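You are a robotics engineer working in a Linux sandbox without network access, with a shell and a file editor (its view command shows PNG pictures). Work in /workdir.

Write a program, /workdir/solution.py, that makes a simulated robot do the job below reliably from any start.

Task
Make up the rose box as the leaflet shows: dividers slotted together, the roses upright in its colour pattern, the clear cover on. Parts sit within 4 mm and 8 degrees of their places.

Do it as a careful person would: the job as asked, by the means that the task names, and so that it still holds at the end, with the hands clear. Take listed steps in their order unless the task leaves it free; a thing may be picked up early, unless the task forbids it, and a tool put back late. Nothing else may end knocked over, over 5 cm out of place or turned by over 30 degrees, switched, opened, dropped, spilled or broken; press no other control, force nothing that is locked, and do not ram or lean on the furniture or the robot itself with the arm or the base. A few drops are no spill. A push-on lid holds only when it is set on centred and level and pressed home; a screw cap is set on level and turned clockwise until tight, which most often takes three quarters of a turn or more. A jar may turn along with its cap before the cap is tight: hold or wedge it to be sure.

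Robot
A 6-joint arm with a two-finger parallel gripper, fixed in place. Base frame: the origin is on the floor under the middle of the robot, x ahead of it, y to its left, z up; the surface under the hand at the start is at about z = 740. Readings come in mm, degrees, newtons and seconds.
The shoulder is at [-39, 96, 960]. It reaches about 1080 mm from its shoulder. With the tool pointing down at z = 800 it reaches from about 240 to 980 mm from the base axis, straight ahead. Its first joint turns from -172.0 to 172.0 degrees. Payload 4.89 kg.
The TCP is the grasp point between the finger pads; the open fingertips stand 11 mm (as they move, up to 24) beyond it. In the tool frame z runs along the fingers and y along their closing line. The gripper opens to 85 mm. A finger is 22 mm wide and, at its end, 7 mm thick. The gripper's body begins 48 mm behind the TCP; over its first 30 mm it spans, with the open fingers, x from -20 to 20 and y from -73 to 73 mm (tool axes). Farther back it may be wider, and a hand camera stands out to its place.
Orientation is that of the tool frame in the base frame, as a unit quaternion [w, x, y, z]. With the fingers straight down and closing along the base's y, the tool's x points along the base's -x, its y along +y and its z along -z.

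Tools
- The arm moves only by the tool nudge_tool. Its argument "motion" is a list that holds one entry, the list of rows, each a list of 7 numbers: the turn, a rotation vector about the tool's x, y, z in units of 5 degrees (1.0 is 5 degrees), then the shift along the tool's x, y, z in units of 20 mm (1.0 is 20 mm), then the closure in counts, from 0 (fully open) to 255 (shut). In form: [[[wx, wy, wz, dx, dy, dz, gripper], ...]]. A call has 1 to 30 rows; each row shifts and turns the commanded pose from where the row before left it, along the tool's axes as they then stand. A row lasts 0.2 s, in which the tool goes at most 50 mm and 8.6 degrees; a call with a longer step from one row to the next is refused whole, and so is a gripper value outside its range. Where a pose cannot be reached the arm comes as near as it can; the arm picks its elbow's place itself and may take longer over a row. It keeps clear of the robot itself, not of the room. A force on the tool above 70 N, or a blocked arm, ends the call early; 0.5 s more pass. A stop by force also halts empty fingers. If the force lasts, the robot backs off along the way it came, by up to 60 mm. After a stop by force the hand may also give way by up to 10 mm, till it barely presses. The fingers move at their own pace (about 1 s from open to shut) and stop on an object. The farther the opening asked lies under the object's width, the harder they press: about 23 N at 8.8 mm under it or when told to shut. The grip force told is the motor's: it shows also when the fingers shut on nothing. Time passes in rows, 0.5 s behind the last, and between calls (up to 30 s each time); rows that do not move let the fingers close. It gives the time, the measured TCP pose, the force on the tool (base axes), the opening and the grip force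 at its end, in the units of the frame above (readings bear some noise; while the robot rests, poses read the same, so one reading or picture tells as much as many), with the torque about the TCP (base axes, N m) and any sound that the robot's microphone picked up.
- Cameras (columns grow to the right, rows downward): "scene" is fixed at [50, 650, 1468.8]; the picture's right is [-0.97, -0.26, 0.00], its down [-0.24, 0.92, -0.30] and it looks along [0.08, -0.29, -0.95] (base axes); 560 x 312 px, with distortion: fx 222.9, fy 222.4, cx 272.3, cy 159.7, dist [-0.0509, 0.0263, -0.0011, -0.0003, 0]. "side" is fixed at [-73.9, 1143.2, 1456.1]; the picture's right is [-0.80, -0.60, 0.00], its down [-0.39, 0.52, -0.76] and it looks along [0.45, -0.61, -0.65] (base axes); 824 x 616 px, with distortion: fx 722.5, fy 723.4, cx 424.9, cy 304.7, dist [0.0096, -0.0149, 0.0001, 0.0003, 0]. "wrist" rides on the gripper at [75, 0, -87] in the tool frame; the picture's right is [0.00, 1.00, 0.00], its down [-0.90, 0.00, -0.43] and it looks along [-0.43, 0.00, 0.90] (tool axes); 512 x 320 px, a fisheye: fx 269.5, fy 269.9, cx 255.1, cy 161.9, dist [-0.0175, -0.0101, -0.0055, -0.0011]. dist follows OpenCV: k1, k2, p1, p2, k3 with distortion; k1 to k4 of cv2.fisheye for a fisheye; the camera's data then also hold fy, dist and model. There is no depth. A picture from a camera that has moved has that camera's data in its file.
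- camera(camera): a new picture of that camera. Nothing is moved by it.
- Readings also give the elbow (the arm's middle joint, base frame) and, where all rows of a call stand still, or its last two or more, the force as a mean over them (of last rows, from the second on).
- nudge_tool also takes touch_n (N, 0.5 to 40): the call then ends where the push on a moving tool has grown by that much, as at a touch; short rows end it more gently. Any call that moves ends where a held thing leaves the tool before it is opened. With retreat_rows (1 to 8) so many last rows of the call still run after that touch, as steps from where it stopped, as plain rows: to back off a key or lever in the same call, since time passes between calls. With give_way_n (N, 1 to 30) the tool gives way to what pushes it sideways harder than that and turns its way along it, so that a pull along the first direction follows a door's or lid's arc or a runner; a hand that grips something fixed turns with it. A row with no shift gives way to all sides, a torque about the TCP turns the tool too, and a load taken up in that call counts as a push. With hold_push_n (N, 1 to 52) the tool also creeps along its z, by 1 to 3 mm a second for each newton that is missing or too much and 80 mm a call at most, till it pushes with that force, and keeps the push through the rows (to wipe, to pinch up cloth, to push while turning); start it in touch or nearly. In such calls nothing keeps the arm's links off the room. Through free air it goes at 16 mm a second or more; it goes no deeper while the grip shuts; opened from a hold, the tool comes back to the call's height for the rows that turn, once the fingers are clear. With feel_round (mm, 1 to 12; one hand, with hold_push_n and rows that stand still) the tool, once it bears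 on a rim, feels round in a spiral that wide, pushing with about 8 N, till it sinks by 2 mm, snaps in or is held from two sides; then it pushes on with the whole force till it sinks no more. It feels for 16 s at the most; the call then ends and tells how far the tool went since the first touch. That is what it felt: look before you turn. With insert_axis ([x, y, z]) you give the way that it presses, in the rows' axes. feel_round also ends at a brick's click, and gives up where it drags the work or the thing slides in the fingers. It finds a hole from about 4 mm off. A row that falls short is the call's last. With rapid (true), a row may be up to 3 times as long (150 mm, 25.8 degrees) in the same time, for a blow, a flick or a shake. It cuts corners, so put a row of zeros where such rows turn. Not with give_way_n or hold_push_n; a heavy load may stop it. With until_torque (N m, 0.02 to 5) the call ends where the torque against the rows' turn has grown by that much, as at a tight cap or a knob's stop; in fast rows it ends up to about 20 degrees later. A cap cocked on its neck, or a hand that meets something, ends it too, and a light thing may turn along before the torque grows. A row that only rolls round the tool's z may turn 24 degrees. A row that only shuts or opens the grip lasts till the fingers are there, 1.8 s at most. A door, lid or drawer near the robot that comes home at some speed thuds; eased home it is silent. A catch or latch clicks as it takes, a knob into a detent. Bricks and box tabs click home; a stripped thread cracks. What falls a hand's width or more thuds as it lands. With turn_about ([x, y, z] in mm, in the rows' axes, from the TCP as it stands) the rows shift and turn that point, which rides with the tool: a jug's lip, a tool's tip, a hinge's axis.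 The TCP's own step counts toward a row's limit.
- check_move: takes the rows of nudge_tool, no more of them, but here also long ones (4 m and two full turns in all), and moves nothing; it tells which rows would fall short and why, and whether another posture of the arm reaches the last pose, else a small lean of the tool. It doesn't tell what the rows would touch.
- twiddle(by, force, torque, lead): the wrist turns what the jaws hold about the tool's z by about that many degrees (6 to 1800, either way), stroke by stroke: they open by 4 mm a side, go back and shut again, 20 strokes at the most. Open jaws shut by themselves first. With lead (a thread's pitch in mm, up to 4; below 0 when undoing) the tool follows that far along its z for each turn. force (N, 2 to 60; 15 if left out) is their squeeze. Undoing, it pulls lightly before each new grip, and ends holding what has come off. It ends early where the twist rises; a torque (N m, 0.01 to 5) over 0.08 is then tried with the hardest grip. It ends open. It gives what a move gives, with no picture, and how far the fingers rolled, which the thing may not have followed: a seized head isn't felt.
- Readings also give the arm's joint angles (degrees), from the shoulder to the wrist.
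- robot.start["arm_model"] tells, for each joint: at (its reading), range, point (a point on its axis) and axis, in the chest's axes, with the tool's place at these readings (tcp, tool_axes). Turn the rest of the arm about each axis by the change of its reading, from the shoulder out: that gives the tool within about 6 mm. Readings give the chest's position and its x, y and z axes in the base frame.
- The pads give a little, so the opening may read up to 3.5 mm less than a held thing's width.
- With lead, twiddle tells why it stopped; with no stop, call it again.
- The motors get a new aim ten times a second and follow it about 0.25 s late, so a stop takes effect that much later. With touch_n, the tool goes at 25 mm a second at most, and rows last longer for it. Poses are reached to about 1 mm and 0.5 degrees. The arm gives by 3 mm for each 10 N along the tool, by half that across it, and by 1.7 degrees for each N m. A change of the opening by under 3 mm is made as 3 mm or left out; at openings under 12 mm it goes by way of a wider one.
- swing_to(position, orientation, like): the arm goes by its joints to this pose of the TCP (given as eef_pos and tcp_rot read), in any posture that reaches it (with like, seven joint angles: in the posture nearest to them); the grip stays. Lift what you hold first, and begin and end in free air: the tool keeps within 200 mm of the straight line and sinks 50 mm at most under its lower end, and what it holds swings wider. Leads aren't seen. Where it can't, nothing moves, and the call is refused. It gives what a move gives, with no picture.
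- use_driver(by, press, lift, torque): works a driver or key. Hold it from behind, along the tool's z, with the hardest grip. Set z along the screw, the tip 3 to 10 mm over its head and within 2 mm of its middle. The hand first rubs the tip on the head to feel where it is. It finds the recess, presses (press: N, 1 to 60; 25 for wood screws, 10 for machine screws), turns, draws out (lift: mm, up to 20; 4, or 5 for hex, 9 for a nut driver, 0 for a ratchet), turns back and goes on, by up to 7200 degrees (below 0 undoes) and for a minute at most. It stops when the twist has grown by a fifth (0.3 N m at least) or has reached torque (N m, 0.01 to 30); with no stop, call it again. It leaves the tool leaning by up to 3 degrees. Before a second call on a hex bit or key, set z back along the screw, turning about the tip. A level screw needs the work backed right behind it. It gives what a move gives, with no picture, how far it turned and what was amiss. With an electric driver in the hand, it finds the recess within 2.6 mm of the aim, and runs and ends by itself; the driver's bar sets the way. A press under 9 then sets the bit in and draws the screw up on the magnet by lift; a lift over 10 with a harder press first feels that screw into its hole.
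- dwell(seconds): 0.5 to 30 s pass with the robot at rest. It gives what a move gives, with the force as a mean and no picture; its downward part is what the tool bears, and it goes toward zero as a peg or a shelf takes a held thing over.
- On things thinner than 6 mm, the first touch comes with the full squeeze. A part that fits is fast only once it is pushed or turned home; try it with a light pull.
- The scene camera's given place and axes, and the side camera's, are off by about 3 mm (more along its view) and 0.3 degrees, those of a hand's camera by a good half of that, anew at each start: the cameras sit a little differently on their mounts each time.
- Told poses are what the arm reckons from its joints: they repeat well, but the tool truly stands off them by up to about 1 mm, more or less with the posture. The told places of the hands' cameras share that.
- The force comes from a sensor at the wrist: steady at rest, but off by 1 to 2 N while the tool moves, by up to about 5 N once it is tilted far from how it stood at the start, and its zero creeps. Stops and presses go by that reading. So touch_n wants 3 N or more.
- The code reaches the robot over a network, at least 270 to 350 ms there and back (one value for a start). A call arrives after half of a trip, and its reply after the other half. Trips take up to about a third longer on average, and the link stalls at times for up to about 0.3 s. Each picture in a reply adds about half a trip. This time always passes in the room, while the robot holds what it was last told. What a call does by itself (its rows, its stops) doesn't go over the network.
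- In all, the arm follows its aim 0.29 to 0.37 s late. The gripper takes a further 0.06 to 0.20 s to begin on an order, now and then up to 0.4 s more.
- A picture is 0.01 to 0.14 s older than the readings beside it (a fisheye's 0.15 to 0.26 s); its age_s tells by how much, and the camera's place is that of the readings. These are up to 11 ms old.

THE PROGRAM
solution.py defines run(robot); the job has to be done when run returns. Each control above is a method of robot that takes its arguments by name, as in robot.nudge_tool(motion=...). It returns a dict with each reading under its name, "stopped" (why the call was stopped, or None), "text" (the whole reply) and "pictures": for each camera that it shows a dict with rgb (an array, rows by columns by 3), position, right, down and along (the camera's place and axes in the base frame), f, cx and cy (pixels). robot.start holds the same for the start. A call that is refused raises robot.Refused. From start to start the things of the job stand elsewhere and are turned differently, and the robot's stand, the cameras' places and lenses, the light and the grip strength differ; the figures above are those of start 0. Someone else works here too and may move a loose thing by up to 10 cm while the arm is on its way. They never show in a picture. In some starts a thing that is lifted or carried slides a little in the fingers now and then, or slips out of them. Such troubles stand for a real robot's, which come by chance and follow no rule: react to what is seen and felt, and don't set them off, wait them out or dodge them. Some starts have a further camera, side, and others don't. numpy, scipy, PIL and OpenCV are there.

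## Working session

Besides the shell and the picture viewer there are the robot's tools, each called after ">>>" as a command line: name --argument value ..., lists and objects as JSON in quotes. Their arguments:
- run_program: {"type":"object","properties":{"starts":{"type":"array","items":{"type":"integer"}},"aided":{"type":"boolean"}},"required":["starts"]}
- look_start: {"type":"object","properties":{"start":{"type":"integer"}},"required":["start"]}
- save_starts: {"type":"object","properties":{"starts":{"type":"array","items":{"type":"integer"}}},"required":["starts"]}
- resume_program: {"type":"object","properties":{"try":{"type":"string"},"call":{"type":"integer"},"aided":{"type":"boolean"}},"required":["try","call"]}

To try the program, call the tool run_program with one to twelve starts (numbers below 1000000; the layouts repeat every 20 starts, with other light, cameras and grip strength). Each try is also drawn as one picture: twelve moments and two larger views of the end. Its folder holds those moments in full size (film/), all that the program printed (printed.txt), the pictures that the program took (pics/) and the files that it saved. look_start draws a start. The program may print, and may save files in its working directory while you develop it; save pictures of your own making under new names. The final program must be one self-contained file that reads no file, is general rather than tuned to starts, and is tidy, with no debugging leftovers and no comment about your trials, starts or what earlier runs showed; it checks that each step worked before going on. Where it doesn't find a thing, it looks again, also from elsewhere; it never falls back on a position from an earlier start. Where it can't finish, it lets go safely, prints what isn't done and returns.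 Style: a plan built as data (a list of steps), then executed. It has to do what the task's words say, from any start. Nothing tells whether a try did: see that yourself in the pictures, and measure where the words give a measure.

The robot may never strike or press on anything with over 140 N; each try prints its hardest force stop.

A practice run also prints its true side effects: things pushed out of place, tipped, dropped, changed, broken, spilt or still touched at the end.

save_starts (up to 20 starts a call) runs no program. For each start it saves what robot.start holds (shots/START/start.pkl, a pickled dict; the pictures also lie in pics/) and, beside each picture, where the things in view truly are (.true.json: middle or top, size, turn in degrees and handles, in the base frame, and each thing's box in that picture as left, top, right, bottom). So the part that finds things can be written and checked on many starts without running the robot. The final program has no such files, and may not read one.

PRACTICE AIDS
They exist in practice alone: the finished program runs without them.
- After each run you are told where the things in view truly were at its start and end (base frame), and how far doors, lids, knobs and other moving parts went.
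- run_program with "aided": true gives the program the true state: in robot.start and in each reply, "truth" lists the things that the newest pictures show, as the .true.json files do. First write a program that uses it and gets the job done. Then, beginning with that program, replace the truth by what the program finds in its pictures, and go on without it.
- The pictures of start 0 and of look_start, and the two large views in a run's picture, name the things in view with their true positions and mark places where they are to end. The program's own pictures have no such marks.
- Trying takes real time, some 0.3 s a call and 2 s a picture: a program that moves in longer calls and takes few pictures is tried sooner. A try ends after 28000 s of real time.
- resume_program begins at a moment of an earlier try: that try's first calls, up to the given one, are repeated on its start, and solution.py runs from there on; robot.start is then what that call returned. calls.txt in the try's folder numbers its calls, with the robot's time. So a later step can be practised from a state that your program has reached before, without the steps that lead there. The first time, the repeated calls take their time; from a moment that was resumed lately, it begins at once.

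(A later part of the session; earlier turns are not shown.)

```bash
cd /workdir && ls && wc -l src/*.py && cat build.sh exp.sh && cat src/1_core.py
```

```text
__pycache__
a.pkl
a.txt
all38.sh
b.pkl
b.txt
boxes.py
build.sh
e1.py
e2.py
e3.py
e4.py
e5.py
e6.py
e7.py
e8.py
e9.py
ed.py
edge0.npy
edge1.npy
exp.sh
exp_head.py
exp_scen.py
f43.sh
fitlab.py
geo.py
grips.py
lab.py
mont.py
moves.py
new_see.py
o.png
o1.png
o2.png
pics
plates.py
rl.py
runs
shots
show.sh
solution.py
src
src_v12
src_v21
src_v31
src_v32
src_v33
start0
t1.py
t2.py
t20.py
t21.py
t22.py
t23.py
t24.py
t25.py
t26.py
t27.py
t28.py
t3.py
t30.py
t31.py
t32.py
t33.py
t34.py
t35.py
t36.py
t37.py
t38.py
t39.py
t4.py
t40.py
t41.py
t42.py
t43.py
t44.py
t45.py
t46.py
t47.py
t48.py
t49.py
t5.py
t50.py
t51.py
t52.py
t53.py
t54.py
t55.py
t56.py
t57.py
t58.py
t59.py
t6.py
t60.py
t61.py
t62.py
t63.py
t64.py
t65.py
t66.py
t67.py
t68.py
t69.py
t7.py
t70.py
t8.py
t9.py
v
   619 src/1_core.py
   526 src/2_see.py
   951 src/3_job.py
     8 src/4_exp.py
    37 src/8_inject.py
    37 src/9_dev.py
  2178 total
cat src/1_core.py src/2_see.py src/3_job.py src/9_dev.py > solution.py && python3 -m py_compile solution.py
cat src/1_core.py src/2_see.py src/3_job.py src/4_exp.py src/8_inject.py src/9_dev.py > solution.py && python3 -m py_compile solution.py
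"""Make up the rose gift box: slot the dividers in, set the roses, put the cover on.

Lengths are in mm, angles in degrees, forces in N, all in the base frame.
"""
from collections import Counter, namedtuple
from functools import cache, cached_property, partial
from itertools import chain, product
from operator import itemgetter

import cv2
import numpy as np
from scipy.ndimage import gaussian_filter1d
from scipy.optimize import least_squares
from scipy.spatial.transform import Rotation

# The work place.
TABLE = 740.0
MAT = TABLE + 9
FLOOR = MAT + 5                 # the inside of the box, and the ledge that bears the cover
RIM = MAT + 43
TRAVEL = 900.0                  # the TCP clears everything here, also with a part in the hand
COVER_TRAVEL = 925.0            # the held cover clears the roses
SURVEY = 960.0
BACK, FRONT = -185.0, 195.0     # across the box: how far the parts may lie from it
LEAFLET, LEAFLET_SLOPE = -221.0, 0.35   # where its foot stands, and how it leans back

# Sizes of the parts.
PITCH = 58.0                    # of the cells
RIM_HALF = (117.0, 88.0)        # middle lines of the box's walls
WALL = 2.0
BOX_COLOUR = (0.76, 1.0, 1.2)
LONG, SHORT = 231.0, 173.0
DIVIDER_HEIGHT, DIVIDER_THICKNESS = 34.0, 3.0
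SLOT_DEPTH = {LONG: 28.0, SHORT: 17.0}      # of the guides in the box, and of the notches
NOTCHES = {LONG: ((-PITCH, 0, PITCH), 1), SHORT: ((-PITCH / 2, PITCH / 2), -1)}     # along it; up or down
ROSE_HEIGHT, HEAD_HEIGHT, HEAD_RADIUS = 56.0, 40.0, 21.5
CUP_HEIGHT, CUP_RADII, LYING_TILT = 23.0, (15.5, 18.5), 81.0
COVER_HALF, COVER_HEIGHT = (123.5, 94.2), 66.0
RIBBON, KNOT, BOW, BOW_HEIGHT = 12.0, 18.0, 74.0, 18.0

# The hand.
WIDEST = 85.0
NEAREST, SPARE = 235.0, 4.0     # the least distance from the first joint, the least reach to spare
LOWEST_WRIST = 865.0
CAMERA = np.array([75.0, 0.0, -87.0])
UP = np.array([0.0, 0.0, 1.0])


class Setback(Exception):
    """An attempt failed in a way that a new attempt may mend."""


# ---------------------------------------------------------------- geometry

def wrap(angle, period=360.0):
    return (angle + period / 2) % period - period / 2


def direction(angle):
    return np.array([np.cos(np.radians(angle)), np.sin(np.radians(angle)), 0.0])


def bearing(vector):
    return float(np.degrees(np.arctan2(vector[1], vector[0])))


def turn(axis, angle):
    return Rotation.from_rotvec(np.radians(angle) * np.asarray(axis, float)).as_matrix()


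def attitude(heading, lean=0.0):
    """Tool axes with the camera looking along `heading` and the fingers leaning that way."""
    return turn(UP, heading) @ turn([0, 1, 0], -lean) @ np.diag([-1.0, 1.0, -1.0])


def apart(a, b):
    return float(np.hypot(a[0] - b[0], a[1] - b[1]))


class Place(namedtuple("Place", "x y yaw")):
    """Where a thing stands on the table."""

    def at(self, along=0.0, across=0.0, z=0.0):
        return (np.array([self.x, self.y, z]) + along * direction(self.yaw)
                + across * direction(self.yaw + 90))

    def shifted(self, along=0.0, across=0.0, by=0.0):
        return Place(*self.at(along, across)[:2], self.yaw + by)

    def facing(self, heading):
        """The same place of a thing with two like ends, with its yaw nearest to `heading`."""
        return Place(self.x, self.y, heading + wrap(self.yaw - heading, 180))

    def local(self, points):
        offset = np.asarray(points, float)[..., :2] - [self.x, self.y]
        return offset @ np.array([direction(self.yaw)[:2], direction(self.yaw + 90)[:2]]).T

    def pose(self, z=0.0):
        return Pose(self.at(z=z), turn(UP, self.yaw))


class Pose(namedtuple("Pose", "position axes")):
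    """A pose of the tool or of a part."""

    def at(self, points):
        return self.position + np.asarray(points, float) @ self.axes.T

    def moved(self, shift):
        return Pose(self.position + shift, self.axes)

    def at_height(self, z):
        return Pose(np.array([*self.position[:2], z]), self.axes)

    def turned(self, axis, angle, about):
        rotation = turn(axis, angle)
        return Pose(about + rotation @ (self.position - about), rotation @ self.axes)

    def towards(self, other, part):
        rotation = Rotation.from_matrix(self.axes.T @ other.axes).as_rotvec()
        return Pose(self.position + part * (other.position - self.position),
                    self.axes @ Rotation.from_rotvec(part * rotation).as_matrix())

    def varied(self, values):
        """The pose shifted along and turned about its own axes, by three values each."""
        return Pose(self.at(values[:3]), self.axes @ Rotation.from_rotvec(np.radians(values[3:])).as_matrix())

    def along_with(self, start, goal):
        """Where this pose gets when another, to which it is fixed, goes from `start` to `goal`."""
        rotation = goal.axes @ start.axes.T
        return Pose(goal.position + rotation @ (self.position - start.position), rotation @ self.axes)

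    def gap(self, other):
        """How far, at the most, points 30 mm out along the axes lie from those of another pose."""
        return np.linalg.norm(self.at(30 * np.eye(3)) - other.at(30 * np.eye(3)), axis=1).max()

    @property
    def heading(self):
        return bearing(self.axes[:, 1]) - 90

    @property
    def place(self):
        return Place(*self.position[:2], bearing(self.axes[:, 0]))

    @property
    def level(self):
        return self.place.pose(self.position[2])


def camera_pose(point, heading, lean=0.0):
    """The pose with the camera straight above `point` and the TCP at its height."""
    axes = attitude(heading, lean)
    return Pose(point - (axes @ CAMERA) * [1, 1, 0], axes)


def tip_length(opening):
    """How far the fingertips stand beyond the TCP."""
    return np.sqrt(57.5 ** 2 - (opening / 2 - 5.7) ** 2) - 33.0


def hand_blocks(opening):
    """The hand as blocks in the tool frame, each given by its x, y and z ranges."""
    tip, half = tip_length(opening), opening / 2
    blocks = [((-20, 20), (-73, 73), (-95, -48)), ((-58, 40), (-40, 40), (-200, -80)),
              ((62, 88), (-14, 14), (-110, -81)), ((88, 99), (-14, 14), (-115, -95))]
    for side in (-1, 1):
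        blocks += [((-11, 11), (side * half, side * (half + 8)), (tip - 38, tip)),
                   ((-14, 14), (side * half, side * (half + 17)), (tip - 46, tip - 32)),
                   ((-20, 20), (side * (half + 2), side * (half + 33)), (-60, tip - 42))]
    return blocks


def block_points(block, spacing):
    ranges = [np.linspace(a, b, int(np.ceil(abs(b - a) / spacing)) + 1) for a, b in block]
    return np.stack(np.meshgrid(*ranges), -1).reshape(-1, 3)


class Obstacle(namedtuple("Obstacle", "place half radius top")):
    """An upright prism: a rectangle of the given half sizes, grown by `radius`."""

    def distance(self, points):
        outside = np.maximum(np.abs(self.place.local(points)) - self.half, 0)
        return np.maximum(np.linalg.norm(outside, axis=-1) - self.radius, points[..., 2] - self.top)


class Plate(namedtuple("Plate", "pose length")):
    """A divider in any pose, whose x runs along it and whose z points to its top edge."""

    @property
    def half(self):
        return np.array([self.length, DIVIDER_THICKNESS, DIVIDER_HEIGHT]) / 2

    @property
    def block(self):
        return [(-half, half) for half in self.half]

    def distance(self, points):
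        outside = np.abs((points - self.pose.position) @ self.pose.axes) - self.half
        return np.linalg.norm(np.maximum(outside, 0), axis=-1)

    @property
    def upright(self):
        """Whether it stands level on the mat or in the box."""
        (pitch, _, rise), foot = self.pose.axes[2], self.pose.position[2] - DIVIDER_HEIGHT / 2
        return abs(pitch) < 0.04 and abs(rise) > 0.95 and MAT - 7 < foot < FLOOR + 4

    def turned_over(self):
        return self._replace(pose=self.pose.varied([0, 0, 0, 180, 0, 0]))


@cache
def hand_points(*openings):
    return np.concatenate([block_points(block, 8) for opening in openings for block in hand_blocks(opening)])


def clearances(pose, openings, obstacles):
    """The least distance from the hand, at any of the openings, to each obstacle."""
    points = pose.position + hand_points(*openings) @ pose.axes.T
    points = points[points[:, 2] < LOWEST_WRIST]
    return np.array([obstacle.distance(points).min(initial=99.0) for obstacle in obstacles])


# ---------------------------------------------------------------- the arm

class Arm:
    """Moves the tool along straight lines and keeps track of the commanded pose."""

    def __init__(self, robot, still_holds):
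        self.robot, self.still_holds = robot, still_holds
        self.reading = robot.start
        self.aim = self.pose
        self.opening = WIDEST
        model = robot.start["arm_model"]
        points, axes = np.array(model["point"]), np.array(model["axis"])
        lateral = axes[1]
        self.base = np.array(robot.start["chest position"]) + points[0]
        self.stretch = sum(np.linalg.norm(np.cross(points[b] - points[a], lateral))
                           for a, b in ((1, 3), (3, 4)))
        self.side_offset = (points[6] - points[0]) @ lateral
        self.wrist_length = abs((points[6] - points[4]) @ axes[5])
        self.hand_length = (np.array(model["tcp"]) - points[5]) @ axes[6]

    @property
    def pose(self):
        w, x, y, z = self.reading["tcp_rot"]
        return Pose(np.array(self.reading["eef_pos"], float), Rotation.from_quat([x, y, z, w]).as_matrix())

    @property
    def force(self):
        return np.array(self.reading["contact_force"], float)

    @property
    def width(self):
        return self.reading["gripper_width"]

    def outward(self, point):
        return bearing(np.asarray(point)[:2] - self.base[:2])

    def posture(self, pose):
        """The reach that is to spare at a pose, the angle of the last joint, and the height of the wrist."""
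        along = pose.axes[:, 2]
        wrist = pose.position - self.hand_length * along - self.base
        radius = max(np.hypot(*wrist[:2]), self.side_offset)
        lateral = direction(bearing(wrist) - np.degrees(np.arcsin(self.side_offset / radius)) + 90)
        link = np.cross(along, lateral)
        link /= np.linalg.norm(link)
        wrist -= self.wrist_length * link
        return (self.stretch - np.linalg.norm(np.cross(wrist, lateral)),
                np.degrees(np.arctan2(link @ pose.axes[:, 1], -link @ pose.axes[:, 0])), wrist[2] + self.base[2])

    def too_near(self, pose):
        """By how much a pose lies too near the robot's body; a slanted hand needs more room."""
        along = pose.axes[:, 2]
        flange = apart(pose.position - self.hand_length * along, self.base) - min(180 * np.hypot(*along[:2]), 60)
        return NEAREST - min(apart(pose.position, self.base), flange)

    def reaches(self, *poses):
        for pose in poses:
            spare, roll, height = self.posture(pose)
            if spare < SPARE or abs(roll) > 155 or height < LOWEST_WRIST or self.too_near(pose) > 0:
                return False
        return True

    def first_in_reach(self, poses):
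        return next(filter(self.reaches, poses), poses[-1])

    def easier(self, point, yaw):
        """Of the two headings along a line, the one that points away from the robot."""
        outward = self.outward(point)
        return outward + wrap(yaw - outward, 180)

    def within_reach(self, pose):
        """The pose, drawn in or pushed out just so far that the arm can take it."""
        outward = direction(self.outward(pose.position))
        pose = pose.moved(outward * max(0.0, self.too_near(pose)))
        while self.posture(pose)[0] < SPARE:
            pose = pose.moved(-2 * outward)
        return pose

    def _send(self, rows, **limits):
        motion = [[*map(float, step), round(255 * (1 - opening / WIDEST))] for *step, opening in rows]
        try:
            self.reading = self.robot.nudge_tool(motion=[motion], **limits)
        except self.robot.Refused as refusal:
            raise Setback(str(refusal)) from refusal
        if self.reading["stopped"]:
            self.aim = self.pose
        return self.reading["stopped"]

    def _path(self, start, goal, stride):
        """Poses on the straight way to the goal, turning the way that the last joint allows."""
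        spin = wrap(goal.heading - start.heading)
        if abs(self.posture(start)[1] - spin - self.posture(goal)[1]) > 180:
            spin -= 360 * np.sign(spin)
        tilt = Rotation.from_matrix(start.axes.T @ turn(UP, -spin) @ goal.axes).as_rotvec()
        shift = goal.position - start.position
        angle = abs(spin) + np.degrees(np.linalg.norm(tilt))
        count = int(np.ceil(max(np.linalg.norm(shift) / stride, angle / 8, 1)))
        between = [Pose(start.position + shift * part,
                        turn(UP, spin * part) @ start.axes @ Rotation.from_rotvec(tilt * part).as_matrix())
                   for part in np.arange(1, count) / count]
        return [*map(self.within_reach, between), goal]

    def _follow(self, poses, touch):
        """Run through the poses, and tell whether a touch ended that."""
        alarms = 0
        while poses:
            batch = poses[:30]
            rows = [[*np.degrees(Rotation.from_matrix(a.axes.T @ b.axes).as_rotvec()) / 5,
                     *a.axes.T @ (b.position - a.position) / 20, self.opening] for a, b in zip([self.aim, *batch], batch)]
            stopped = self._send(rows, **({"touch_n": touch} if touch else {}))
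            if not stopped:
                self.aim, poses = batch[-1], poses[30:]
            elif touch and "as much as was asked" in stopped:
                return True
            elif "left the tool" in stopped and alarms < 3 and self.still_holds():
                alarms += 1
                poses = poses[np.argmin([pose.gap(self.aim) for pose in batch]):]
            else:
                raise Setback(stopped.split(";")[0])
        return False

    def move(self, goal, stride=36.0, touch=None, via=()):
        """Go to a pose in straight lines. With `touch`, stop at that force and tell whether it was met."""
        for corners in (via, ()):
            poses = []
            for start, end in zip([self.aim, *corners], [*corners, goal]):
                poses += poses[-1:] + self._path(start, end, stride)
            if self._follow(poses, touch):
                return True
            miss = np.linalg.norm(self.pose.position - goal.position)
            if miss < 3 and np.linalg.norm(self.force) < 3.5:
                self.aim = self.aim.towards(self.pose, 0.45)
            if miss < 3 or touch:
                return False
            self.aim = self.pose
            if miss > 30:
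                break
        raise Setback("the arm doesn't get to its pose")

    def rise(self, z, stride=36.0):
        if self.aim.position[2] < z - 1:
            self.move(self.within_reach(self.aim.at_height(z)), stride)

    def travel(self, goal, z=TRAVEL, stride=36.0):
        """Go to a pose by way of a height at which nothing is in the way."""
        self.move(goal, stride, via=[self.within_reach(pose.at_height(z))
                                     for pose in (self.aim, goal) if pose.position[2] < z - 1])

    def drag(self, shift, push):
        """Bear on what lies under the fingertips with the force `push`, and move by `shift`."""
        step = [0, 0, 0, *self.aim.axes.T @ shift / 200, self.opening]
        self._send([[0, 0, 0, 0, 0, 0, self.opening]] * 4 + [step] * 10, hold_push_n=push)
        self.aim = self.pose

    def set_opening(self, opening):
        self.opening = float(opening)
        self._send([[0, 0, 0, 0, 0, 0, self.opening]])

    def shut(self, opening):
        """Shut the fingers, and wait until they have come to rest."""
        self.set_opening(opening)
        for _ in range(4):
            if not self._send([[0, 0, 0, 0, 0, 0, self.opening]] * 6):
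                return


# ---------------------------------------------------------------- pictures

class View:
    """A picture with its camera. `mount` corrects the camera's shift and turn in its own axes."""

    def __init__(self, picture, mount=np.zeros(6), pose=None, opening=WIDEST, tint=1.0):
        self.pose, self.opening = pose, opening
        self.rgb = np.float32(np.asarray(picture["rgb"]) / tint)
        u, _, vt = np.linalg.svd(np.array([picture[k] for k in ("right", "down", "along")], float))
        self.told = np.array(picture["position"], float), u @ vt
        self.focal = np.array([picture["f"], picture.get("fy", picture["f"])])
        self.centre = np.array([picture["cx"], picture["cy"]])
        self.fisheye = picture.get("model") == "fisheye"
        self.dist = np.array(picture.get("dist", np.zeros(5)), float)
        self.remount(mount)

    def remount(self, mount):
        position, axes = self.told
        self.position = position + mount[:3] @ axes
        self.axes = Rotation.from_rotvec(np.radians(mount[3:])).as_matrix() @ axes

    def project(self, points):
        """Pixels of points; those behind or far beside the camera come to lie off the picture."""
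        q = (np.asarray(points, float) - self.position) @ self.axes.T
        radius = np.hypot(q[..., 0], q[..., 1]) + 1e-9
        angle = np.arctan2(radius, q[..., 2])
        seen = angle < 1.12
        angle, k = np.minimum(angle, 1.12), self.dist
        if self.fisheye:
            bent = angle * np.polyval([*k[::-1], 1], angle ** 2)
            flat = q[..., :2] * (bent / radius)[..., None]
        else:
            x, y = np.moveaxis(q[..., :2] * (np.tan(angle) / radius)[..., None], -1, 0)
            r2 = x * x + y * y
            gain = np.polyval([k[4], k[1], k[0], 1], r2)
            flat = np.stack([x * gain + 2 * k[2] * x * y + k[3] * (r2 + 2 * x * x),
                             y * gain + k[2] * (r2 + 2 * y * y) + 2 * k[3] * x * y], -1)
        return np.where(seen[..., None], flat * self.focal + self.centre, -1000.0)

    def sights(self, pixels):
        """Unit rays of a fisheye's pixels, in the camera's axes."""
        flat = (np.asarray(pixels, float) - self.centre) / self.focal
        bent = np.linalg.norm(flat, axis=-1) + 1e-9
        angle = bent
        for _ in range(8):
            angle = bent / np.polyval([*self.dist[::-1], 1], angle ** 2)
        return np.concatenate([flat * (np.sin(angle) / bent)[..., None], np.cos(angle)[..., None]], -1)

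    def on_level(self, pixels, z):
        rays = self.sights(pixels) @ self.axes
        return self.position + rays * ((z - self.position[2]) / rays[..., 2])[..., None]

    def sample(self, image, points):
        return sample(image, self.project(points))

    def outline(self, pose, *blocks):
        """1 where the picture would show the blocks, given in the frame of a pose."""
        mask = np.zeros(self.rgb.shape[:2], np.float32)
        for block in blocks:
            pixels = self.project(pose.at(block_points(block, 20)))
            pixels = pixels[pixels[:, 0] > -999]
            if len(pixels):
                cv2.fillConvexPoly(mask, cv2.convexHull(np.int32(np.round(pixels))), 1)
        return mask

    @cached_property
    def clear(self):
        """1 where the picture shows the room, 0 where the hand may hide it."""
        blocks = hand_blocks(self.opening)[4:] if self.pose else ()
        return 1 - cv2.dilate(self.outline(self.pose, *blocks), np.ones((7, 7)))


def sample(image, pixels):
    """The image's values at any array of pixels; zero off the picture."""
    pixels = np.asarray(pixels, np.float32)
    flat = pixels.reshape(-1, 2)
    rows = np.pad(flat, ((0, -len(flat) % 512), (0, 0))).reshape(-1, 512, 2)
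    values = cv2.remap(np.asarray(image, np.float32), rows[..., 0], rows[..., 1], cv2.INTER_LINEAR)
    return values.reshape(-1, *image.shape[2:])[:len(flat)].reshape(pixels.shape[:-1] + image.shape[2:])


def blurred(image, sigma):
    return cv2.GaussianBlur(np.asarray(image, np.float32), (0, 0), sigma)


class Grid:
    """A level square of sample points, for views from above."""

    def __init__(self, centre, half, cell):
        self.cell = cell
        steps = np.arange(-half, half + cell / 2, cell)
        self.xy = np.stack(np.meshgrid(centre[0] + steps, centre[1] + steps), -1)

    def at(self, z):
        return np.dstack([self.xy, np.full(self.xy.shape[:2], z)])

    def stencil(self, half, yaw):
        """Coordinates along and across `yaw` on a small square of cells."""
        steps = np.arange(-int(half / self.cell), int(half / self.cell) + 1) * self.cell
        return np.moveaxis(Place(0, 0, yaw).local(np.stack(np.meshgrid(steps, steps), -1)), -1, 0)

    def best_match(self, image, half, shape, yaws):
        """The place where the mean of an image under `shape(along, across)` is greatest."""
        best = (-np.inf, None)
        for yaw in yaws:
            kernel = shape(*self.stencil(half, yaw)).astype(np.float32)
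            score = cv2.filter2D(image, -1, kernel / kernel[kernel > 0].sum(), borderType=cv2.BORDER_CONSTANT)
            best = max(best, (float(score.max()), Place(*self.xy.reshape(-1, 2)[score.argmax()], yaw)),
                       key=lambda match: match[0])
        return best


Band = namedtuple("Band", "start end normal", defaults=[UP])


def trace_band(view, image, band, width, leeway):
    """Pixels on the middle line of a bright band that runs about where `band` says."""
    length = np.linalg.norm(band.end - band.start)
    along = (band.end - band.start) / length
    points = np.linspace(band.start, band.end, max(2, int(length / 4)))
    pixels = view.project(points)
    tangents, sides = (view.project(points + step) - pixels for step in (along, np.cross(band.normal, along)))
    found = []
    for pixel, tangent, side in zip(pixels, tangents, sides):
        if not 0 < np.linalg.norm(tangent) < 20:
            continue
        tangent = tangent / np.linalg.norm(tangent)
        normal = np.array([-tangent[1], tangent[0]])
        scale = min(abs(side @ normal), 20)
        half, reach = max(width * scale / 2, 1.1), max(leeway * max(scale, 1.0), 1.5)
        offsets = np.arange(-(reach + half + 2), reach + half + 2, 0.25)
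        patch = pixel + offsets[None, :, None] * normal + np.arange(-2, 3)[:, None, None] * tangent
        inside = ((patch > 0) & (patch < np.array(image.shape[::-1]) - 1)).all((0, 2))
        profile = sample(image, patch).mean(0)
        slope = gaussian_filter1d(profile, 2.4, order=1) * 4 * (gaussian_filter1d(inside * 1.0, 2.4) > 0.99)
        middles = np.arange(-reach, reach, 0.05)
        rising, falling = np.interp(middles - half, offsets, slope), -np.interp(middles + half, offsets, slope)
        strength = np.sqrt(np.maximum(rising, 0) * np.maximum(falling, 0))
        best = strength.argmax()
        if 0 < best < len(middles) - 1 and strength[best] > 0.03 * (np.interp(middles[best], offsets, profile) + 20):
            found.append(pixel + middles[best] * normal)
    return np.reshape(found, (-1, 2))


def fit_bands(views, images, lines, guess, width, leeways, spread, before=None):
    """Fit the parameters of `lines(parameters)` to the bands that the views show.

    `spread` tells how far each parameter may stray from the guess, and `before` is called
    with the parameters ahead of each use of the views. Gives the parameters and the number
    of points that bear out each line.
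    """
    guess = parameters = np.array(guess, float)

    def misses(values):
        if before:
            before(values)
        segments, errors = lines(values), []
        for view, index, sights in traces:
            normal = np.cross(segments[index].start - view.position, segments[index].end - view.position)
            errors.append(view.focal[0] * sights @ view.axes @ normal / np.linalg.norm(normal))
        return errors

    for leeway in leeways:
        traces = [(view, index, view.sights(trace_band(view, image, segment, width, leeway)))
                  for view, image in zip(views, images) for index, segment in enumerate(lines(parameters))]
        for scale in (leeway, 0.4):
            parameters = least_squares(lambda values: np.concatenate([*misses(values), 0.4 * (values - guess) / spread]),
                                       parameters, loss="cauchy", f_scale=scale).x
        errors = misses(parameters)
    support = np.zeros(len(lines(parameters)), int)
    for (_, index, _), error in zip(traces, errors):
        support[index] += np.sum(np.abs(error) < max(1.0, width / 5))
    return parameters, support


def patches(block, spacing):
    """The middles of small patches strewn over the faces of a block, and their areas as vectors along the normals."""
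    low, high = np.array(block, float).T
    found = []
    for axis in range(3):
        sides = np.delete(high - low, axis)
        count = int(np.prod(np.maximum(np.round(sides / spacing), 1)))
        steps = np.arange(count) + 0.5
        parts = np.stack([steps / count, steps * 0.618034 % 1], 1)
        levels = np.unique(block[axis])
        area = np.tile(np.prod(sides) / count / len(levels) * np.eye(3)[axis], (count, 1))
        found += [np.stack([np.insert(np.delete(low, axis) + parts * sides, axis, level, 1), area], 1)
                  for level in levels if sides.all()]
    return np.concatenate(found)


def turned_patches(radii, heights, count=14):
    """The like for a round body about the z axis that has the given radii at the given heights."""
    profile, found = np.stack([radii, heights], 1), []
    for index, (low, high) in enumerate(zip(profile, profile[1:])):
        ways = np.array([direction(360 * (step + index / 2) / count) for step in range(count)])
        (radius, height), (outward, upward) = (low + high) / 2, high - low
        found.append(np.stack([radius * ways + height * UP, np.pi * radius / count * (upward * ways - outward * UP)], 1))
    return np.concatenate(found)


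def agreement(views, shape, votes, positions, axes):
    """For each pose of a shape, the votes that its outline collects in the views, and the pixels that it covers."""
    points, areas = (np.einsum("nij,pj->npi", axes, shape[:, index]) for index in range(2))
    points, collected, covered = points + positions[:, None], 0.0, 0.0
    for view, vote in zip(views, votes):
        rays = points - view.position
        pixels = view.focal[0] ** 2 * np.abs(np.sum(rays * areas, -1)) / np.linalg.norm(rays, axis=-1) ** 3
        found = view.sample(vote, points)
        collected, covered = collected + np.sum(pixels * found, 1), covered + np.sum(pixels * np.abs(found), 1)
    return collected, covered


def match_shape(views, parts, guess, spread, rounds=14, count=400):
    """The pose near a guess at which a thing collects the most votes, with those votes and their share.

    Each of its parts is a shape and its votes: for each view a picture with 1 where the part
    may be, -1 where it is not and 0 where nothing is known.
    """
    def tally(positions, axes):
        return np.sum([agreement(views, shape, votes, positions, axes) for shape, votes in parts], 0)

    generator = np.random.default_rng(0)
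    mean, covariance = np.zeros(6), np.diag(np.square(spread, dtype=float))
    for _ in range(rounds):
        tries = generator.multivariate_normal(mean, covariance, count)
        collected, _ = tally(guess.at(tries[:, :3]), guess.axes @ Rotation.from_rotvec(np.radians(tries[:, 3:])).as_matrix())
        best = tries[np.argsort(-collected)[:15 + count // 25]]
        covariance = 0.25 * covariance + 0.75 * (best - mean).T @ (best - mean) / len(best)
        mean = best.mean(0)
    pose = guess.varied(mean)
    collected, covered = tally(pose.position[None], pose.axes[None])
    return pose, collected[0], collected[0] / (covered[0] + 1)
```

```bash
cd /workdir && sed -n 1,420p src/2_see.py
```

```text
# ---------------------------------------------------------------- colours

def channels(view, sigma=0.8):
    return np.moveaxis(blurred(view.rgb, sigma) + 4, -1, 0)


def is_blue(view):
    r, g, b = channels(view)
    return (b > 1.4 * r) & (b > 1.1 * g) & (b > 30)


def is_mat(view):
    r, g, b = channels(view, 1.2)
    return (g > 1.22 * r) & (g > 1.04 * b) & (b > 0.6 * g)


def is_cream(view):
    r, g, b = channels(view)
    mat = is_mat(view)
    return (r > 1.05 * b) & (r > g) & (r < 1.3 * g) & (b > 0.62 * g) & (g > 1.45 * np.median(g[mat] if mat.any() else g))


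def is_grey(view):
    r, g, b = channels(view, 1.2)
    return (np.abs(r / g - 0.97) < 0.11) & (np.abs(b / g - 1.02) < 0.09) & (g > 35)


def is_cup(view):
    r, g, b = channels(view)
    return (g > 1.4 * r) & (g > 2 * b)


def is_petal(view, colour):
    """White petals, or else red and pink ones alike."""
    r, g, b = channels(view)
    if colour == "white":
        return (r > 1.07 * b + 2) & (r > 0.98 * g) & (r < 1.3 * g + 3) & (b > 0.58 * g) & (g > 25)
    return (r > np.minimum(1.5 * g, g + 50)) & (r > 1.15 * b) & (b > 0.9 * g - 3) & (r > 18)


def is_pale(view):
    """Within the box: white petals in any light, and board."""
    r, g, b = channels(view)
    return (r > 0.95 * b) & (r > 0.9 * g) & (r < 1.3 * g + 3) & (g > 25)


def is_ground(view):
    return is_mat(view) | is_grey(view) | is_blue(view)


def is_yellow(view):
    r, g, b = channels(view)
    return (g > 1.75 * b) & (r > g) & (r < 1.75 * g) & (g > 35)


def measure_tint(views, box):
    """The colour cast of the hand's camera: roughly from the floor of the box, then from the grey table beside it."""
    def colours(z, *ranges):
        points = np.concatenate([box.pose(z).at(block_points(((-90, 90), across, (0, 0)), 5)) for across in ranges])
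        return np.concatenate([view.sample(blurred(view.rgb, 1.2), points)[view.sample(view.clear, points) > 0.9]
                               for view in views])

    rough = np.median(colours(FLOOR, (-50, 50)), 0) / BOX_COLOUR
    beside = colours(TABLE, (-205, -160), (160, 205))
    grey = beside[np.ptp(beside / rough, axis=1) < 0.18 * beside[:, 1] / rough[1]]
    tint = np.median(grey, 0) if len(grey) > 100 else rough
    return tint / tint.mean()


def warmth(view):
    """An image in which board stands out, in light or shade, from the mat and from the box."""
    return view.rgb[..., 0] - 0.6 * view.rgb[..., 2]


def yellowness(view):
    r, g, b = np.moveaxis(view.rgb, -1, 0)
    return np.maximum(np.minimum(r, 1.25 * g) - b - 10, 0)


# ---------------------------------------------------------------- the box

def rim_lines(box):
    a, b = RIM_HALF
    return ([Band(box.at(6 - a, s * b, RIM), box.at(a - 6, s * b, RIM)) for s in (-1, 1)]
            + [Band(box.at(s * a, 6 - b, RIM), box.at(s * a, b - 6, RIM)) for s in (-1, 1)])


def spot_box(views, centre):
    """Roughly where blue patches of the box's size lie within green, the likeliest first."""
    grid, found = Grid(centre, 1100, 6), []
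    for view in views:
        points = grid.at((MAT + RIM) / 2)
        blue = cv2.morphologyEx(np.uint8(view.sample(is_blue(view), points) > 0.5), cv2.MORPH_OPEN, np.ones((3, 3)))
        green = view.sample(is_mat(view), points)
        count, labels, stats, _ = cv2.connectedComponentsWithStats(blue)
        for label in range(1, count):
            share = stats[label, cv2.CC_STAT_AREA] * grid.cell ** 2 / (4 * RIM_HALF[0] * RIM_HALF[1])
            if 0.2 < share < 2.5:
                patch = np.uint8(labels == label)
                ring = cv2.dilate(patch, np.ones((13, 13))) > patch
                found.append((green[ring].mean() * min(share, 1), grid.xy[patch > 0].mean(0)))
    return [point for score, point in sorted(found, key=lambda entry: -entry[0]) if score > 0.04]


def search_box(view, centre):
    """The box's place from its bright rim, anywhere near a point."""
    grid = Grid(centre, 300, 2.0)
    light = view.rgb.mean(2)
    ridge = cv2.morphologyEx(blurred(light, 0.6), cv2.MORPH_TOPHAT, np.ones((5, 5))) / (light + 20)
    ridge = np.minimum(ridge, 0.15) * is_blue(view)
    ridge = blurred(view.sample(ridge, grid.at(RIM)), 1.2)

    def outline(along, across):
        return np.abs(np.maximum(np.abs(along) - RIM_HALF[0], np.abs(across) - RIM_HALF[1])) < 1.5

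    return grid.best_match(ridge, 150, outline, np.arange(0, 180, 2.0))[1]


def fit_box(view, guess, walls=3):
    """The box's place near a guess, or None where the view doesn't show so many walls there."""
    values, support = fit_bands([view], [view.rgb.mean(2)], lambda v: rim_lines(Place(*v)), guess, WALL,
                                (5, 2, 1.2), [20, 20, 10])
    if min(support[:2].max(), support[2:].max()) >= 4 * walls and np.sum(support >= 8) >= walls:
        return Place(*values)
    return None


def fit_mount(views, guess):
    """The box's place together with the error of the hand's camera on its mount, or None."""
    def remount(values):
        for view in views:
            view.remount(values[3:])

    values, support = fit_bands(views, [view.rgb.mean(2) for view in views], lambda v: rim_lines(Place(*v[:3])),
                                [*guess, *np.zeros(6)], WALL, (6, 2.5, 1.2), [30, 30, 10, 2, 2, 2, 0.1, 0.1, 0.1], remount)
    return (Place(*values[:3]), values[3:]) if np.sort(support)[1] >= 12 * len(views) else None


# ---------------------------------------------------------------- the dividers

Blob = namedtuple("Blob", "place length width")


def spot_dividers(view):
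    """Long, cream patches on the mat: single upright dividers, or several that hide each other."""
    grid, found = Grid(view.position, 400, 1.0), []
    points = grid.at(MAT + DIVIDER_HEIGHT)
    along, across = grid.stencil(6, view.pose.heading)
    cream = np.uint8(view.sample(is_cream(view) * view.clear, points) > 0.5)
    cream = cv2.morphologyEx(cream, cv2.MORPH_CLOSE, np.uint8((np.abs(across) < 0.75) & (np.abs(along) < 6.1)))
    green = view.sample(is_mat(view), points)
    count, labels, stats, _ = cv2.connectedComponentsWithStats(cream)
    for label in np.flatnonzero(stats[1:, cv2.CC_STAT_AREA] > 200) + 1:
        patch = np.uint8(labels == label)
        (x, y), sizes, yaw = cv2.minAreaRect(np.float32(grid.xy[patch > 0]))
        ring = cv2.dilate(patch, np.ones((61, 61))) > patch
        if 90 < max(sizes) < LONG + 40 and min(sizes) < 160 and green[ring].mean() > 0.08:
            found.append(Blob(Place(x, y, yaw if sizes[0] > sizes[1] else yaw + 90), max(sizes), min(sizes)))
    return found


def fit_top_edge(view, guess, top, reach, leeway):
    """The line of a divider's top edge over the stretch `reach`; its place along it is kept."""
    def lines(values):
        place = guess.shifted(0, *values)
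        return [Band(place.at(reach[0], 0, top), place.at(reach[1], 0, top))]

    values, support = fit_bands([view], [warmth(view)], lines, [0, 0], DIVIDER_THICKNESS, (leeway, 1.5), [20, 10])
    return guess.shifted(0, *values) if support[0] >= 0.5 * (reach[1] - reach[0]) / 4 else None


def edge_profile(view, place, top, steps):
    """The brightness along a divider's top edge, as a share of the usual."""
    points = place.at(0, 0, top) + steps[:, None, None] * direction(place.yaw) \
        + np.array([-0.5, 0, 0.5])[:, None] * direction(place.yaw + 90)
    seen = view.sample(np.ones(view.rgb.shape[:2]), points).min(1) > 0.99
    profile = view.sample(warmth(view), points).mean(1)
    return profile / max(np.percentile(profile, 80), 1), seen


def fit_near_end(view, place, length, top, leeway):
    """The divider's place from the end that points against its yaw, or None."""
    steps = np.arange(-leeway - 4, leeway + 12, 0.1) - length / 2
    profile, seen = edge_profile(view, place, top, steps)
    slope = gaussian_filter1d(profile, 5, order=1) * 10 * (gaussian_filter1d(seen * 1.0, 5) > 0.99)
    strong = np.flatnonzero(slope > max(0.7 * slope.max(), 0.08))
    if not len(strong):
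        return None
    last = strong[strong > strong[-1] - 15]
    return place.shifted(steps[last[slope[last].argmax()]] + length / 2)


def board_votes(view, box, cover):
    """Above 0 where a picture shows a divider's board, below 0 where it shows the ground, 0 where it can't tell."""
    r, g, b = channels(view, 0.5)
    (u, v), height = np.add(RIM_HALF, WALL / 2), (FLOOR, RIM)
    walls = view.outline(box.pose(), *[((-u, u), sorted((s * v, s * (v - WALL))), height) for s in (-1, 1)],
                         *[(sorted((s * u, s * (u - WALL))), (-v, v), height) for s in (-1, 1)])
    inside = view.outline(box.pose(RIM), ((-u, u), (-v, v), (0, 0))) > 0
    tan = np.where(inside, b < 1.35 * r, (r > 1.08 * b) & (r > g) & (g > 20)) & (r < 1.36 * g) & (b > 0.48 * g)
    ground, petals = (r < 1.08 * g) & ~tan & ~is_cup(view) & (walls == 0), is_petal(view, "red")
    beside_ground, beside_petals = (cv2.dilate(np.uint8(mask), np.ones((5, 5))) > 0 for mask in (ground, petals))
    fringe = tan & beside_ground & (r < 0.6 * cv2.dilate(r, np.ones((5, 5))))
    on_table = view.outline(box.pose(MAT), ((-600, 600), (BACK, FRONT), (0, 0)))
    if cover:
        on_table *= 1 - view.outline(cover.pose(MAT), [(-half, half) for half in COVER_HALF] + [(0, COVER_HEIGHT)])
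    return (on_table * (tan & ~fringe & ~beside_petals) - 2 * (ground | fringe) - 0.2 * (petals & ~tan)) * view.clear


def guess_plates(worth, corner, cell, generator, count=40000):
    """The poses at which a short divider covers the most worth in a block of cells: any, then upright ones."""
    hull = np.argwhere(worth >= 3) * cell + corner
    a, b = hull[generator.integers(len(hull), size=(2, 5 * count))]
    keep = np.flatnonzero(np.abs(np.linalg.norm(a - b, axis=1) - 0.65 * SHORT) < 0.35 * SHORT)[:count]
    probes = np.array([[x, 0, z] for x in np.linspace(-0.47, 0.47, 12) * SHORT for z in (-13, 0, 13)])
    for free in (1, 0):
        middles = (a + b)[keep] / 2 * [1, 1, free] + (1 - free) * (MAT + FLOOR + DIVIDER_HEIGHT) / 2 * UP
        along = (b - a)[keep] * [1, 1, free] + 1e-6
        normal = np.cross(generator.normal(size=along.shape) * free + UP, along)
        axes = np.stack([along, normal, np.cross(along, normal)], -1)
        axes /= np.linalg.norm(axes, axis=1, keepdims=True)
        cells = (np.round((middles + axes @ probe - corner) / cell).astype(int) for probe in probes)
        score = sum(worth[tuple(np.clip(at, 0, np.array(worth.shape) - 1).T)] for at in cells)
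        for _ in range(2 if free else 4):
            best = score.argmax()
            yield Pose(middles[best], axes[best])
            score[np.linalg.norm((middles - middles[best]) @ axes[best] / [60, 9, 9], axis=1) < 1] = -999


def spot_plates(views, box, cover, known, generator):
    """The dividers in the views besides the known ones, however they lie.

    Each in turn is fitted to the board that those before it leave unexplained. One that is still
    missing then may stand hidden at the edge of a fallen one.
    """
    boards, frame = [np.float32(board_votes(view, box, cover)) for view in views], box.pose()
    low, cell, worth = np.array([-400, BACK, TABLE]), 3.0, np.zeros((294, 127, 34), np.int16)
    cells = np.argwhere(worth == 0).astype(np.int16)

    def count(votes, test):
        """For each of the cells, the number of views whose vote passes the test."""
        votes = [cv2.dilate(vote, np.ones((3, 3))) for vote in votes]
        parts = (frame.at(low + cell * part) for part in np.array_split(cells, 30))
        return np.concatenate([sum(test(view.sample(vote, part)) for view, vote in zip(views, votes)) for part in parts])

    def unexplained(plates):
        return [np.where(sum(view.outline(plate.pose, plate.block) for plate in known + plates), np.minimum(board, 0), board)
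                for view, board in zip(views, boards)]

    def fit(votes, guess, slack, rounds, free=False):
        """The merit of the best plate near a guess, and that plate; an upright one stays so unless it is free."""
        pose, total, share = match_shape(views, [(patches(guess.block, 9), [blurred(vote, 0.7) for vote in votes])], guess.pose,
                                         [slack, 2, *((2, 12, 2) if free or not guess.upright else (0, 0, 0)), 1.5], rounds, 150)
        possible = pose.at(block_points(guess.block, LONG))[:, 2].min() > TABLE - 2 and box.local(pose.position)[1] > BACK + 10
        return total * abs(share) * possible, guess._replace(pose=pose)

    worth.flat = -np.minimum(count(boards, lambda vote: vote < -1), 3)
    cells = cells[worth.ravel() == 0]
    u, v, z = (low + cell * cells).T
    cells = cells[(np.abs(np.maximum(np.abs(u) - RIM_HALF[0], np.abs(v) - RIM_HALF[1])) > 8) | (z > RIM - 6)]
    plates = []
    while left := Counter({LONG: 2, SHORT: 3}) - Counter(plate.length for plate in known + plates):
        votes = unexplained(plates)
        worth[tuple(cells.T)] = np.minimum(count(votes, lambda vote: vote > 0.3), 5)
        if np.sum(worth >= 3) < 100:
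            break
        _, best = max((fit(votes, Plate(Pose(frame.at(guess.position), frame.axes @ guess.axes), SHORT), 8, 8)
                        for guess in guess_plates(worth, low, cell, generator)), key=itemgetter(0))
        merit, plate = max((fit(votes, best._replace(length=length), 20, 12) for length in left), key=itemgetter(0))
        note("   plate", merit, 0, plate.length, box.local(plate.pose.position), plate.pose.position[2])
        if merit < (1500 if plate.upright else 2500):
            break
        plates.append(plate)
    for index in [*range(len(plates))] * 2:
        _, plates[index] = fit(unexplained(plates[:index] + plates[index + 1:]), plates[index], 3, 12, free=True)
    edges = [Place(*plate.pose.at([0, 0, side * (DIVIDER_HEIGHT / 2 - 2)])[:2], plate.pose.place.yaw).pose(MAT + DIVIDER_HEIGHT / 2)
             for plate in plates if not plate.upright for side in (-1, 1)]
    hidden = [fit(boards, Plate(pose, length), 0, 0) for pose in edges for length in left
              if all(plate.distance(pose.position) > 8 for plate in plates if plate.upright)]
    note("   hidden", left, [(m, box.local(p.pose.position)) for m, p in hidden])
    plates = [right_way_up(views, plate) for plate in plates]
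    return plates + [plate for merit, plate in sorted(hidden, key=itemgetter(0))[-1:] if merit > 500]


def right_way_up(views, plate):
    """The plate with its z to the edge that belongs on top, which the notches tell where it lies rather flat."""
    places, side = NOTCHES[plate.length]
    steps = np.arange(-9, 9.5)

    def evidence(candidate):
        if abs(candidate.pose.axes[2, 2]) > 0.75:
            return candidate.pose.axes[2, 2]
        points = candidate.pose.at([[[x + step, 0, side * z] for x in places for z in (6, 9, 12)] for step in steps])
        profile = 0.0
        for view in views:
            sight = view.position - plate.pose.position
            shown = (view.sample(view.clear, points) > 0.9).all(0)
            light = np.log(view.sample(view.rgb[..., 0], points) + 10)
            profile += (light * shown).sum(1) * (sight @ plate.pose.axes[:, 1] / (sight @ sight)) ** 2
        note("   notch", 1e4 * np.max(np.minimum(profile[:-10], profile[10:]) - profile[5:-5]))
        return np.max(np.minimum(profile[:-10], profile[10:]) - profile[5:-5])

    return max(plate, plate.turned_over(), key=evidence)


# ---------------------------------------------------------------- the roses

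class Rose(namedtuple("Rose", "colour head axis")):
    """A rose, with the middle of its head and the way from its foot to that."""

    @property
    def tilt(self):
        return np.degrees(np.arccos(np.clip(self.axis[2], -1, 1)))


def across_sight(view, point):
    """Two unit vectors that span the plane across the line of sight to a point."""
    sight = (point - view.position) / np.linalg.norm(point - view.position)
    first = np.cross(sight, view.axes[1])
    return np.array([first, np.cross(sight, first)]) / np.linalg.norm(first)


def fit_head(view, colour, point):
    """The middle of the head seen about `point`, at the height of that point, or None."""
    petals, height = blurred(is_petal(view, colour), 0.7), point[2]
    angles, radii = np.radians(np.arange(0, 360, 6)), np.arange(0, 34, 0.25)
    spokes = np.stack([np.cos(angles), np.sin(angles)], -1)
    for _ in range(4):
        plane = across_sight(view, point)
        points = point + radii[None, :, None] * (spokes @ plane)[:, None]
        inside = gaussian_filter1d(view.sample(petals, points), 4, axis=1) > 0.5
        ends = np.cumsum(np.where(inside, 1.0, -2.0), 1).argmax(1)
        seen = view.sample(view.clear, points)[np.arange(len(ends)), np.minimum(ends + 6, len(radii) - 1)] > 0.9
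        edge = (spokes * radii[ends, None])[seen & (ends > 8) & (ends < len(radii) - 6)]
        if len(edge) < 30:
            return None
        fit = least_squares(lambda v: np.linalg.norm(edge - v[:2], axis=1) - v[2], [0, 0, HEAD_RADIUS],
                            loss="cauchy", f_scale=1.5)
        sight = point + fit.x[:2] @ plane - view.position
        point = view.position + sight * (height - view.position[2]) / sight[2]
    return point if np.sum(np.abs(fit.fun) < 3) >= 36 and 14 < fit.x[2] < 29 else None


def heart(view, image, point):
    """The mean of an image over the middle of a head at `point`."""
    disc = np.array([radius * direction(angle)[:2] for radius in (4, 9, 13) for angle in range(0, 360, 15)])
    return view.sample(image, point + disc @ across_sight(view, point)).mean(0)


def upright_rose(view, head):
    red, green, blue = heart(view, view.rgb, head)
    return Rose("red" if green + blue < 0.22 * red else "pink" if red + blue > 2.33 * green else "white", head, UP)


def board_outline(view, box):
    """1 where the picture would show the dividers in the box."""
    height = (FLOOR, FLOOR + DIVIDER_HEIGHT + 1)
    return view.outline(box.pose(), *[((-LONG / 2, LONG / 2), (v - 3, v + 3), height) for v in NOTCHES[SHORT][0]],
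                        *[((u - 3, u + 3), (-SHORT / 2, SHORT / 2), height) for u in NOTCHES[LONG][0]])


def fit_in_cell(view, box, middle):
    """The rose that stands in the cell about `middle`, or None. White counts less where it may be board."""
    grid = Grid(middle, 34, 0.5)
    disc = np.float32(np.hypot(*grid.stencil(HEAD_RADIUS, 0)) < HEAD_RADIUS)

    def mean(image):
        return cv2.filter2D(view.sample(image, grid.at(middle[2] + 3)), -1, disc / disc.sum(), borderType=cv2.BORDER_CONSTANT)

    for petals, weight in ((is_pale(view), 1 - 0.35 * board_outline(view, box)), (is_petal(view, "red"), 1)):
        if mean(petals).max() > 0.94:
            merit = mean(petals * weight)
            return upright_rose(view, np.array([*grid.xy[merit > merit.max() - 0.004].mean(0), middle[2]]))
    return None


def spot_roses(view):
    """The roses that a view shows steeply from above, taken to stand upright on the mat."""
    grid, found = Grid(view.position, 260, 2.0), []
    points = grid.at(MAT + HEAD_HEIGHT)
    steep = np.linalg.norm(grid.xy - view.position[:2], axis=-1) < view.position[2] - MAT - HEAD_HEIGHT
    radius = np.hypot(*grid.stencil(34, 0))

    def mean(image, inner, outer):
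        kernel = np.float32((radius >= inner) & (radius <= outer))
        return cv2.filter2D(view.sample(image, points), -1, kernel / kernel.sum())

    framed = mean(is_ground(view) | is_cup(view), 24, 33) > 0.25 * mean(view.clear, 24, 33)
    for colour in ("white", "red"):
        petals = is_petal(view, colour) * view.clear
        merit = mean(petals, 0, 21) - mean(petals, 25, 31)
        peaks = (merit == cv2.dilate(merit, np.uint8(radius < 25))) & (merit > 0.25) & (mean(petals, 0, 9) > 0.85)
        for peak in zip(*np.nonzero(peaks & steep & framed)):
            head = fit_head(view, colour, points[peak])
            if head is not None and all(apart(head, other.head) > 15 for other in found):
                found.append(upright_rose(view, head))
    return found


def cross_sights(views, points):
    """The point nearest to the lines of sight to the given points, and how far it misses them."""
    sights = [(point - view.position) / np.linalg.norm(point - view.position) for view, point in zip(views, points)]
    normals = [np.eye(3) - np.outer(sight, sight) for sight in sights]
    point = np.linalg.solve(sum(normals), sum(normal @ view.position for normal, view in zip(normals, views)))
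    return point, max(np.linalg.norm(normal @ (point - view.position)) for normal, view in zip(normals, views))


def ground_under(views, point):
    """The height of the mat or else of the table, whichever shows more all round a point."""
    ring = np.array([Place(*point[:2], angle).at(22, 0, MAT) for angle in range(0, 360, 10)])
    return MAT if sum(view.sample((1.0 * is_mat(view) - is_grey(view)) * view.clear, ring).sum() for view in views) >= 0 else TABLE


def rose_votes(view, colour, box):
    """The votes of a picture for the head of a rose of this colour, and those for its cup.

    White doesn't count where it may be the board of the dividers.
    """
```

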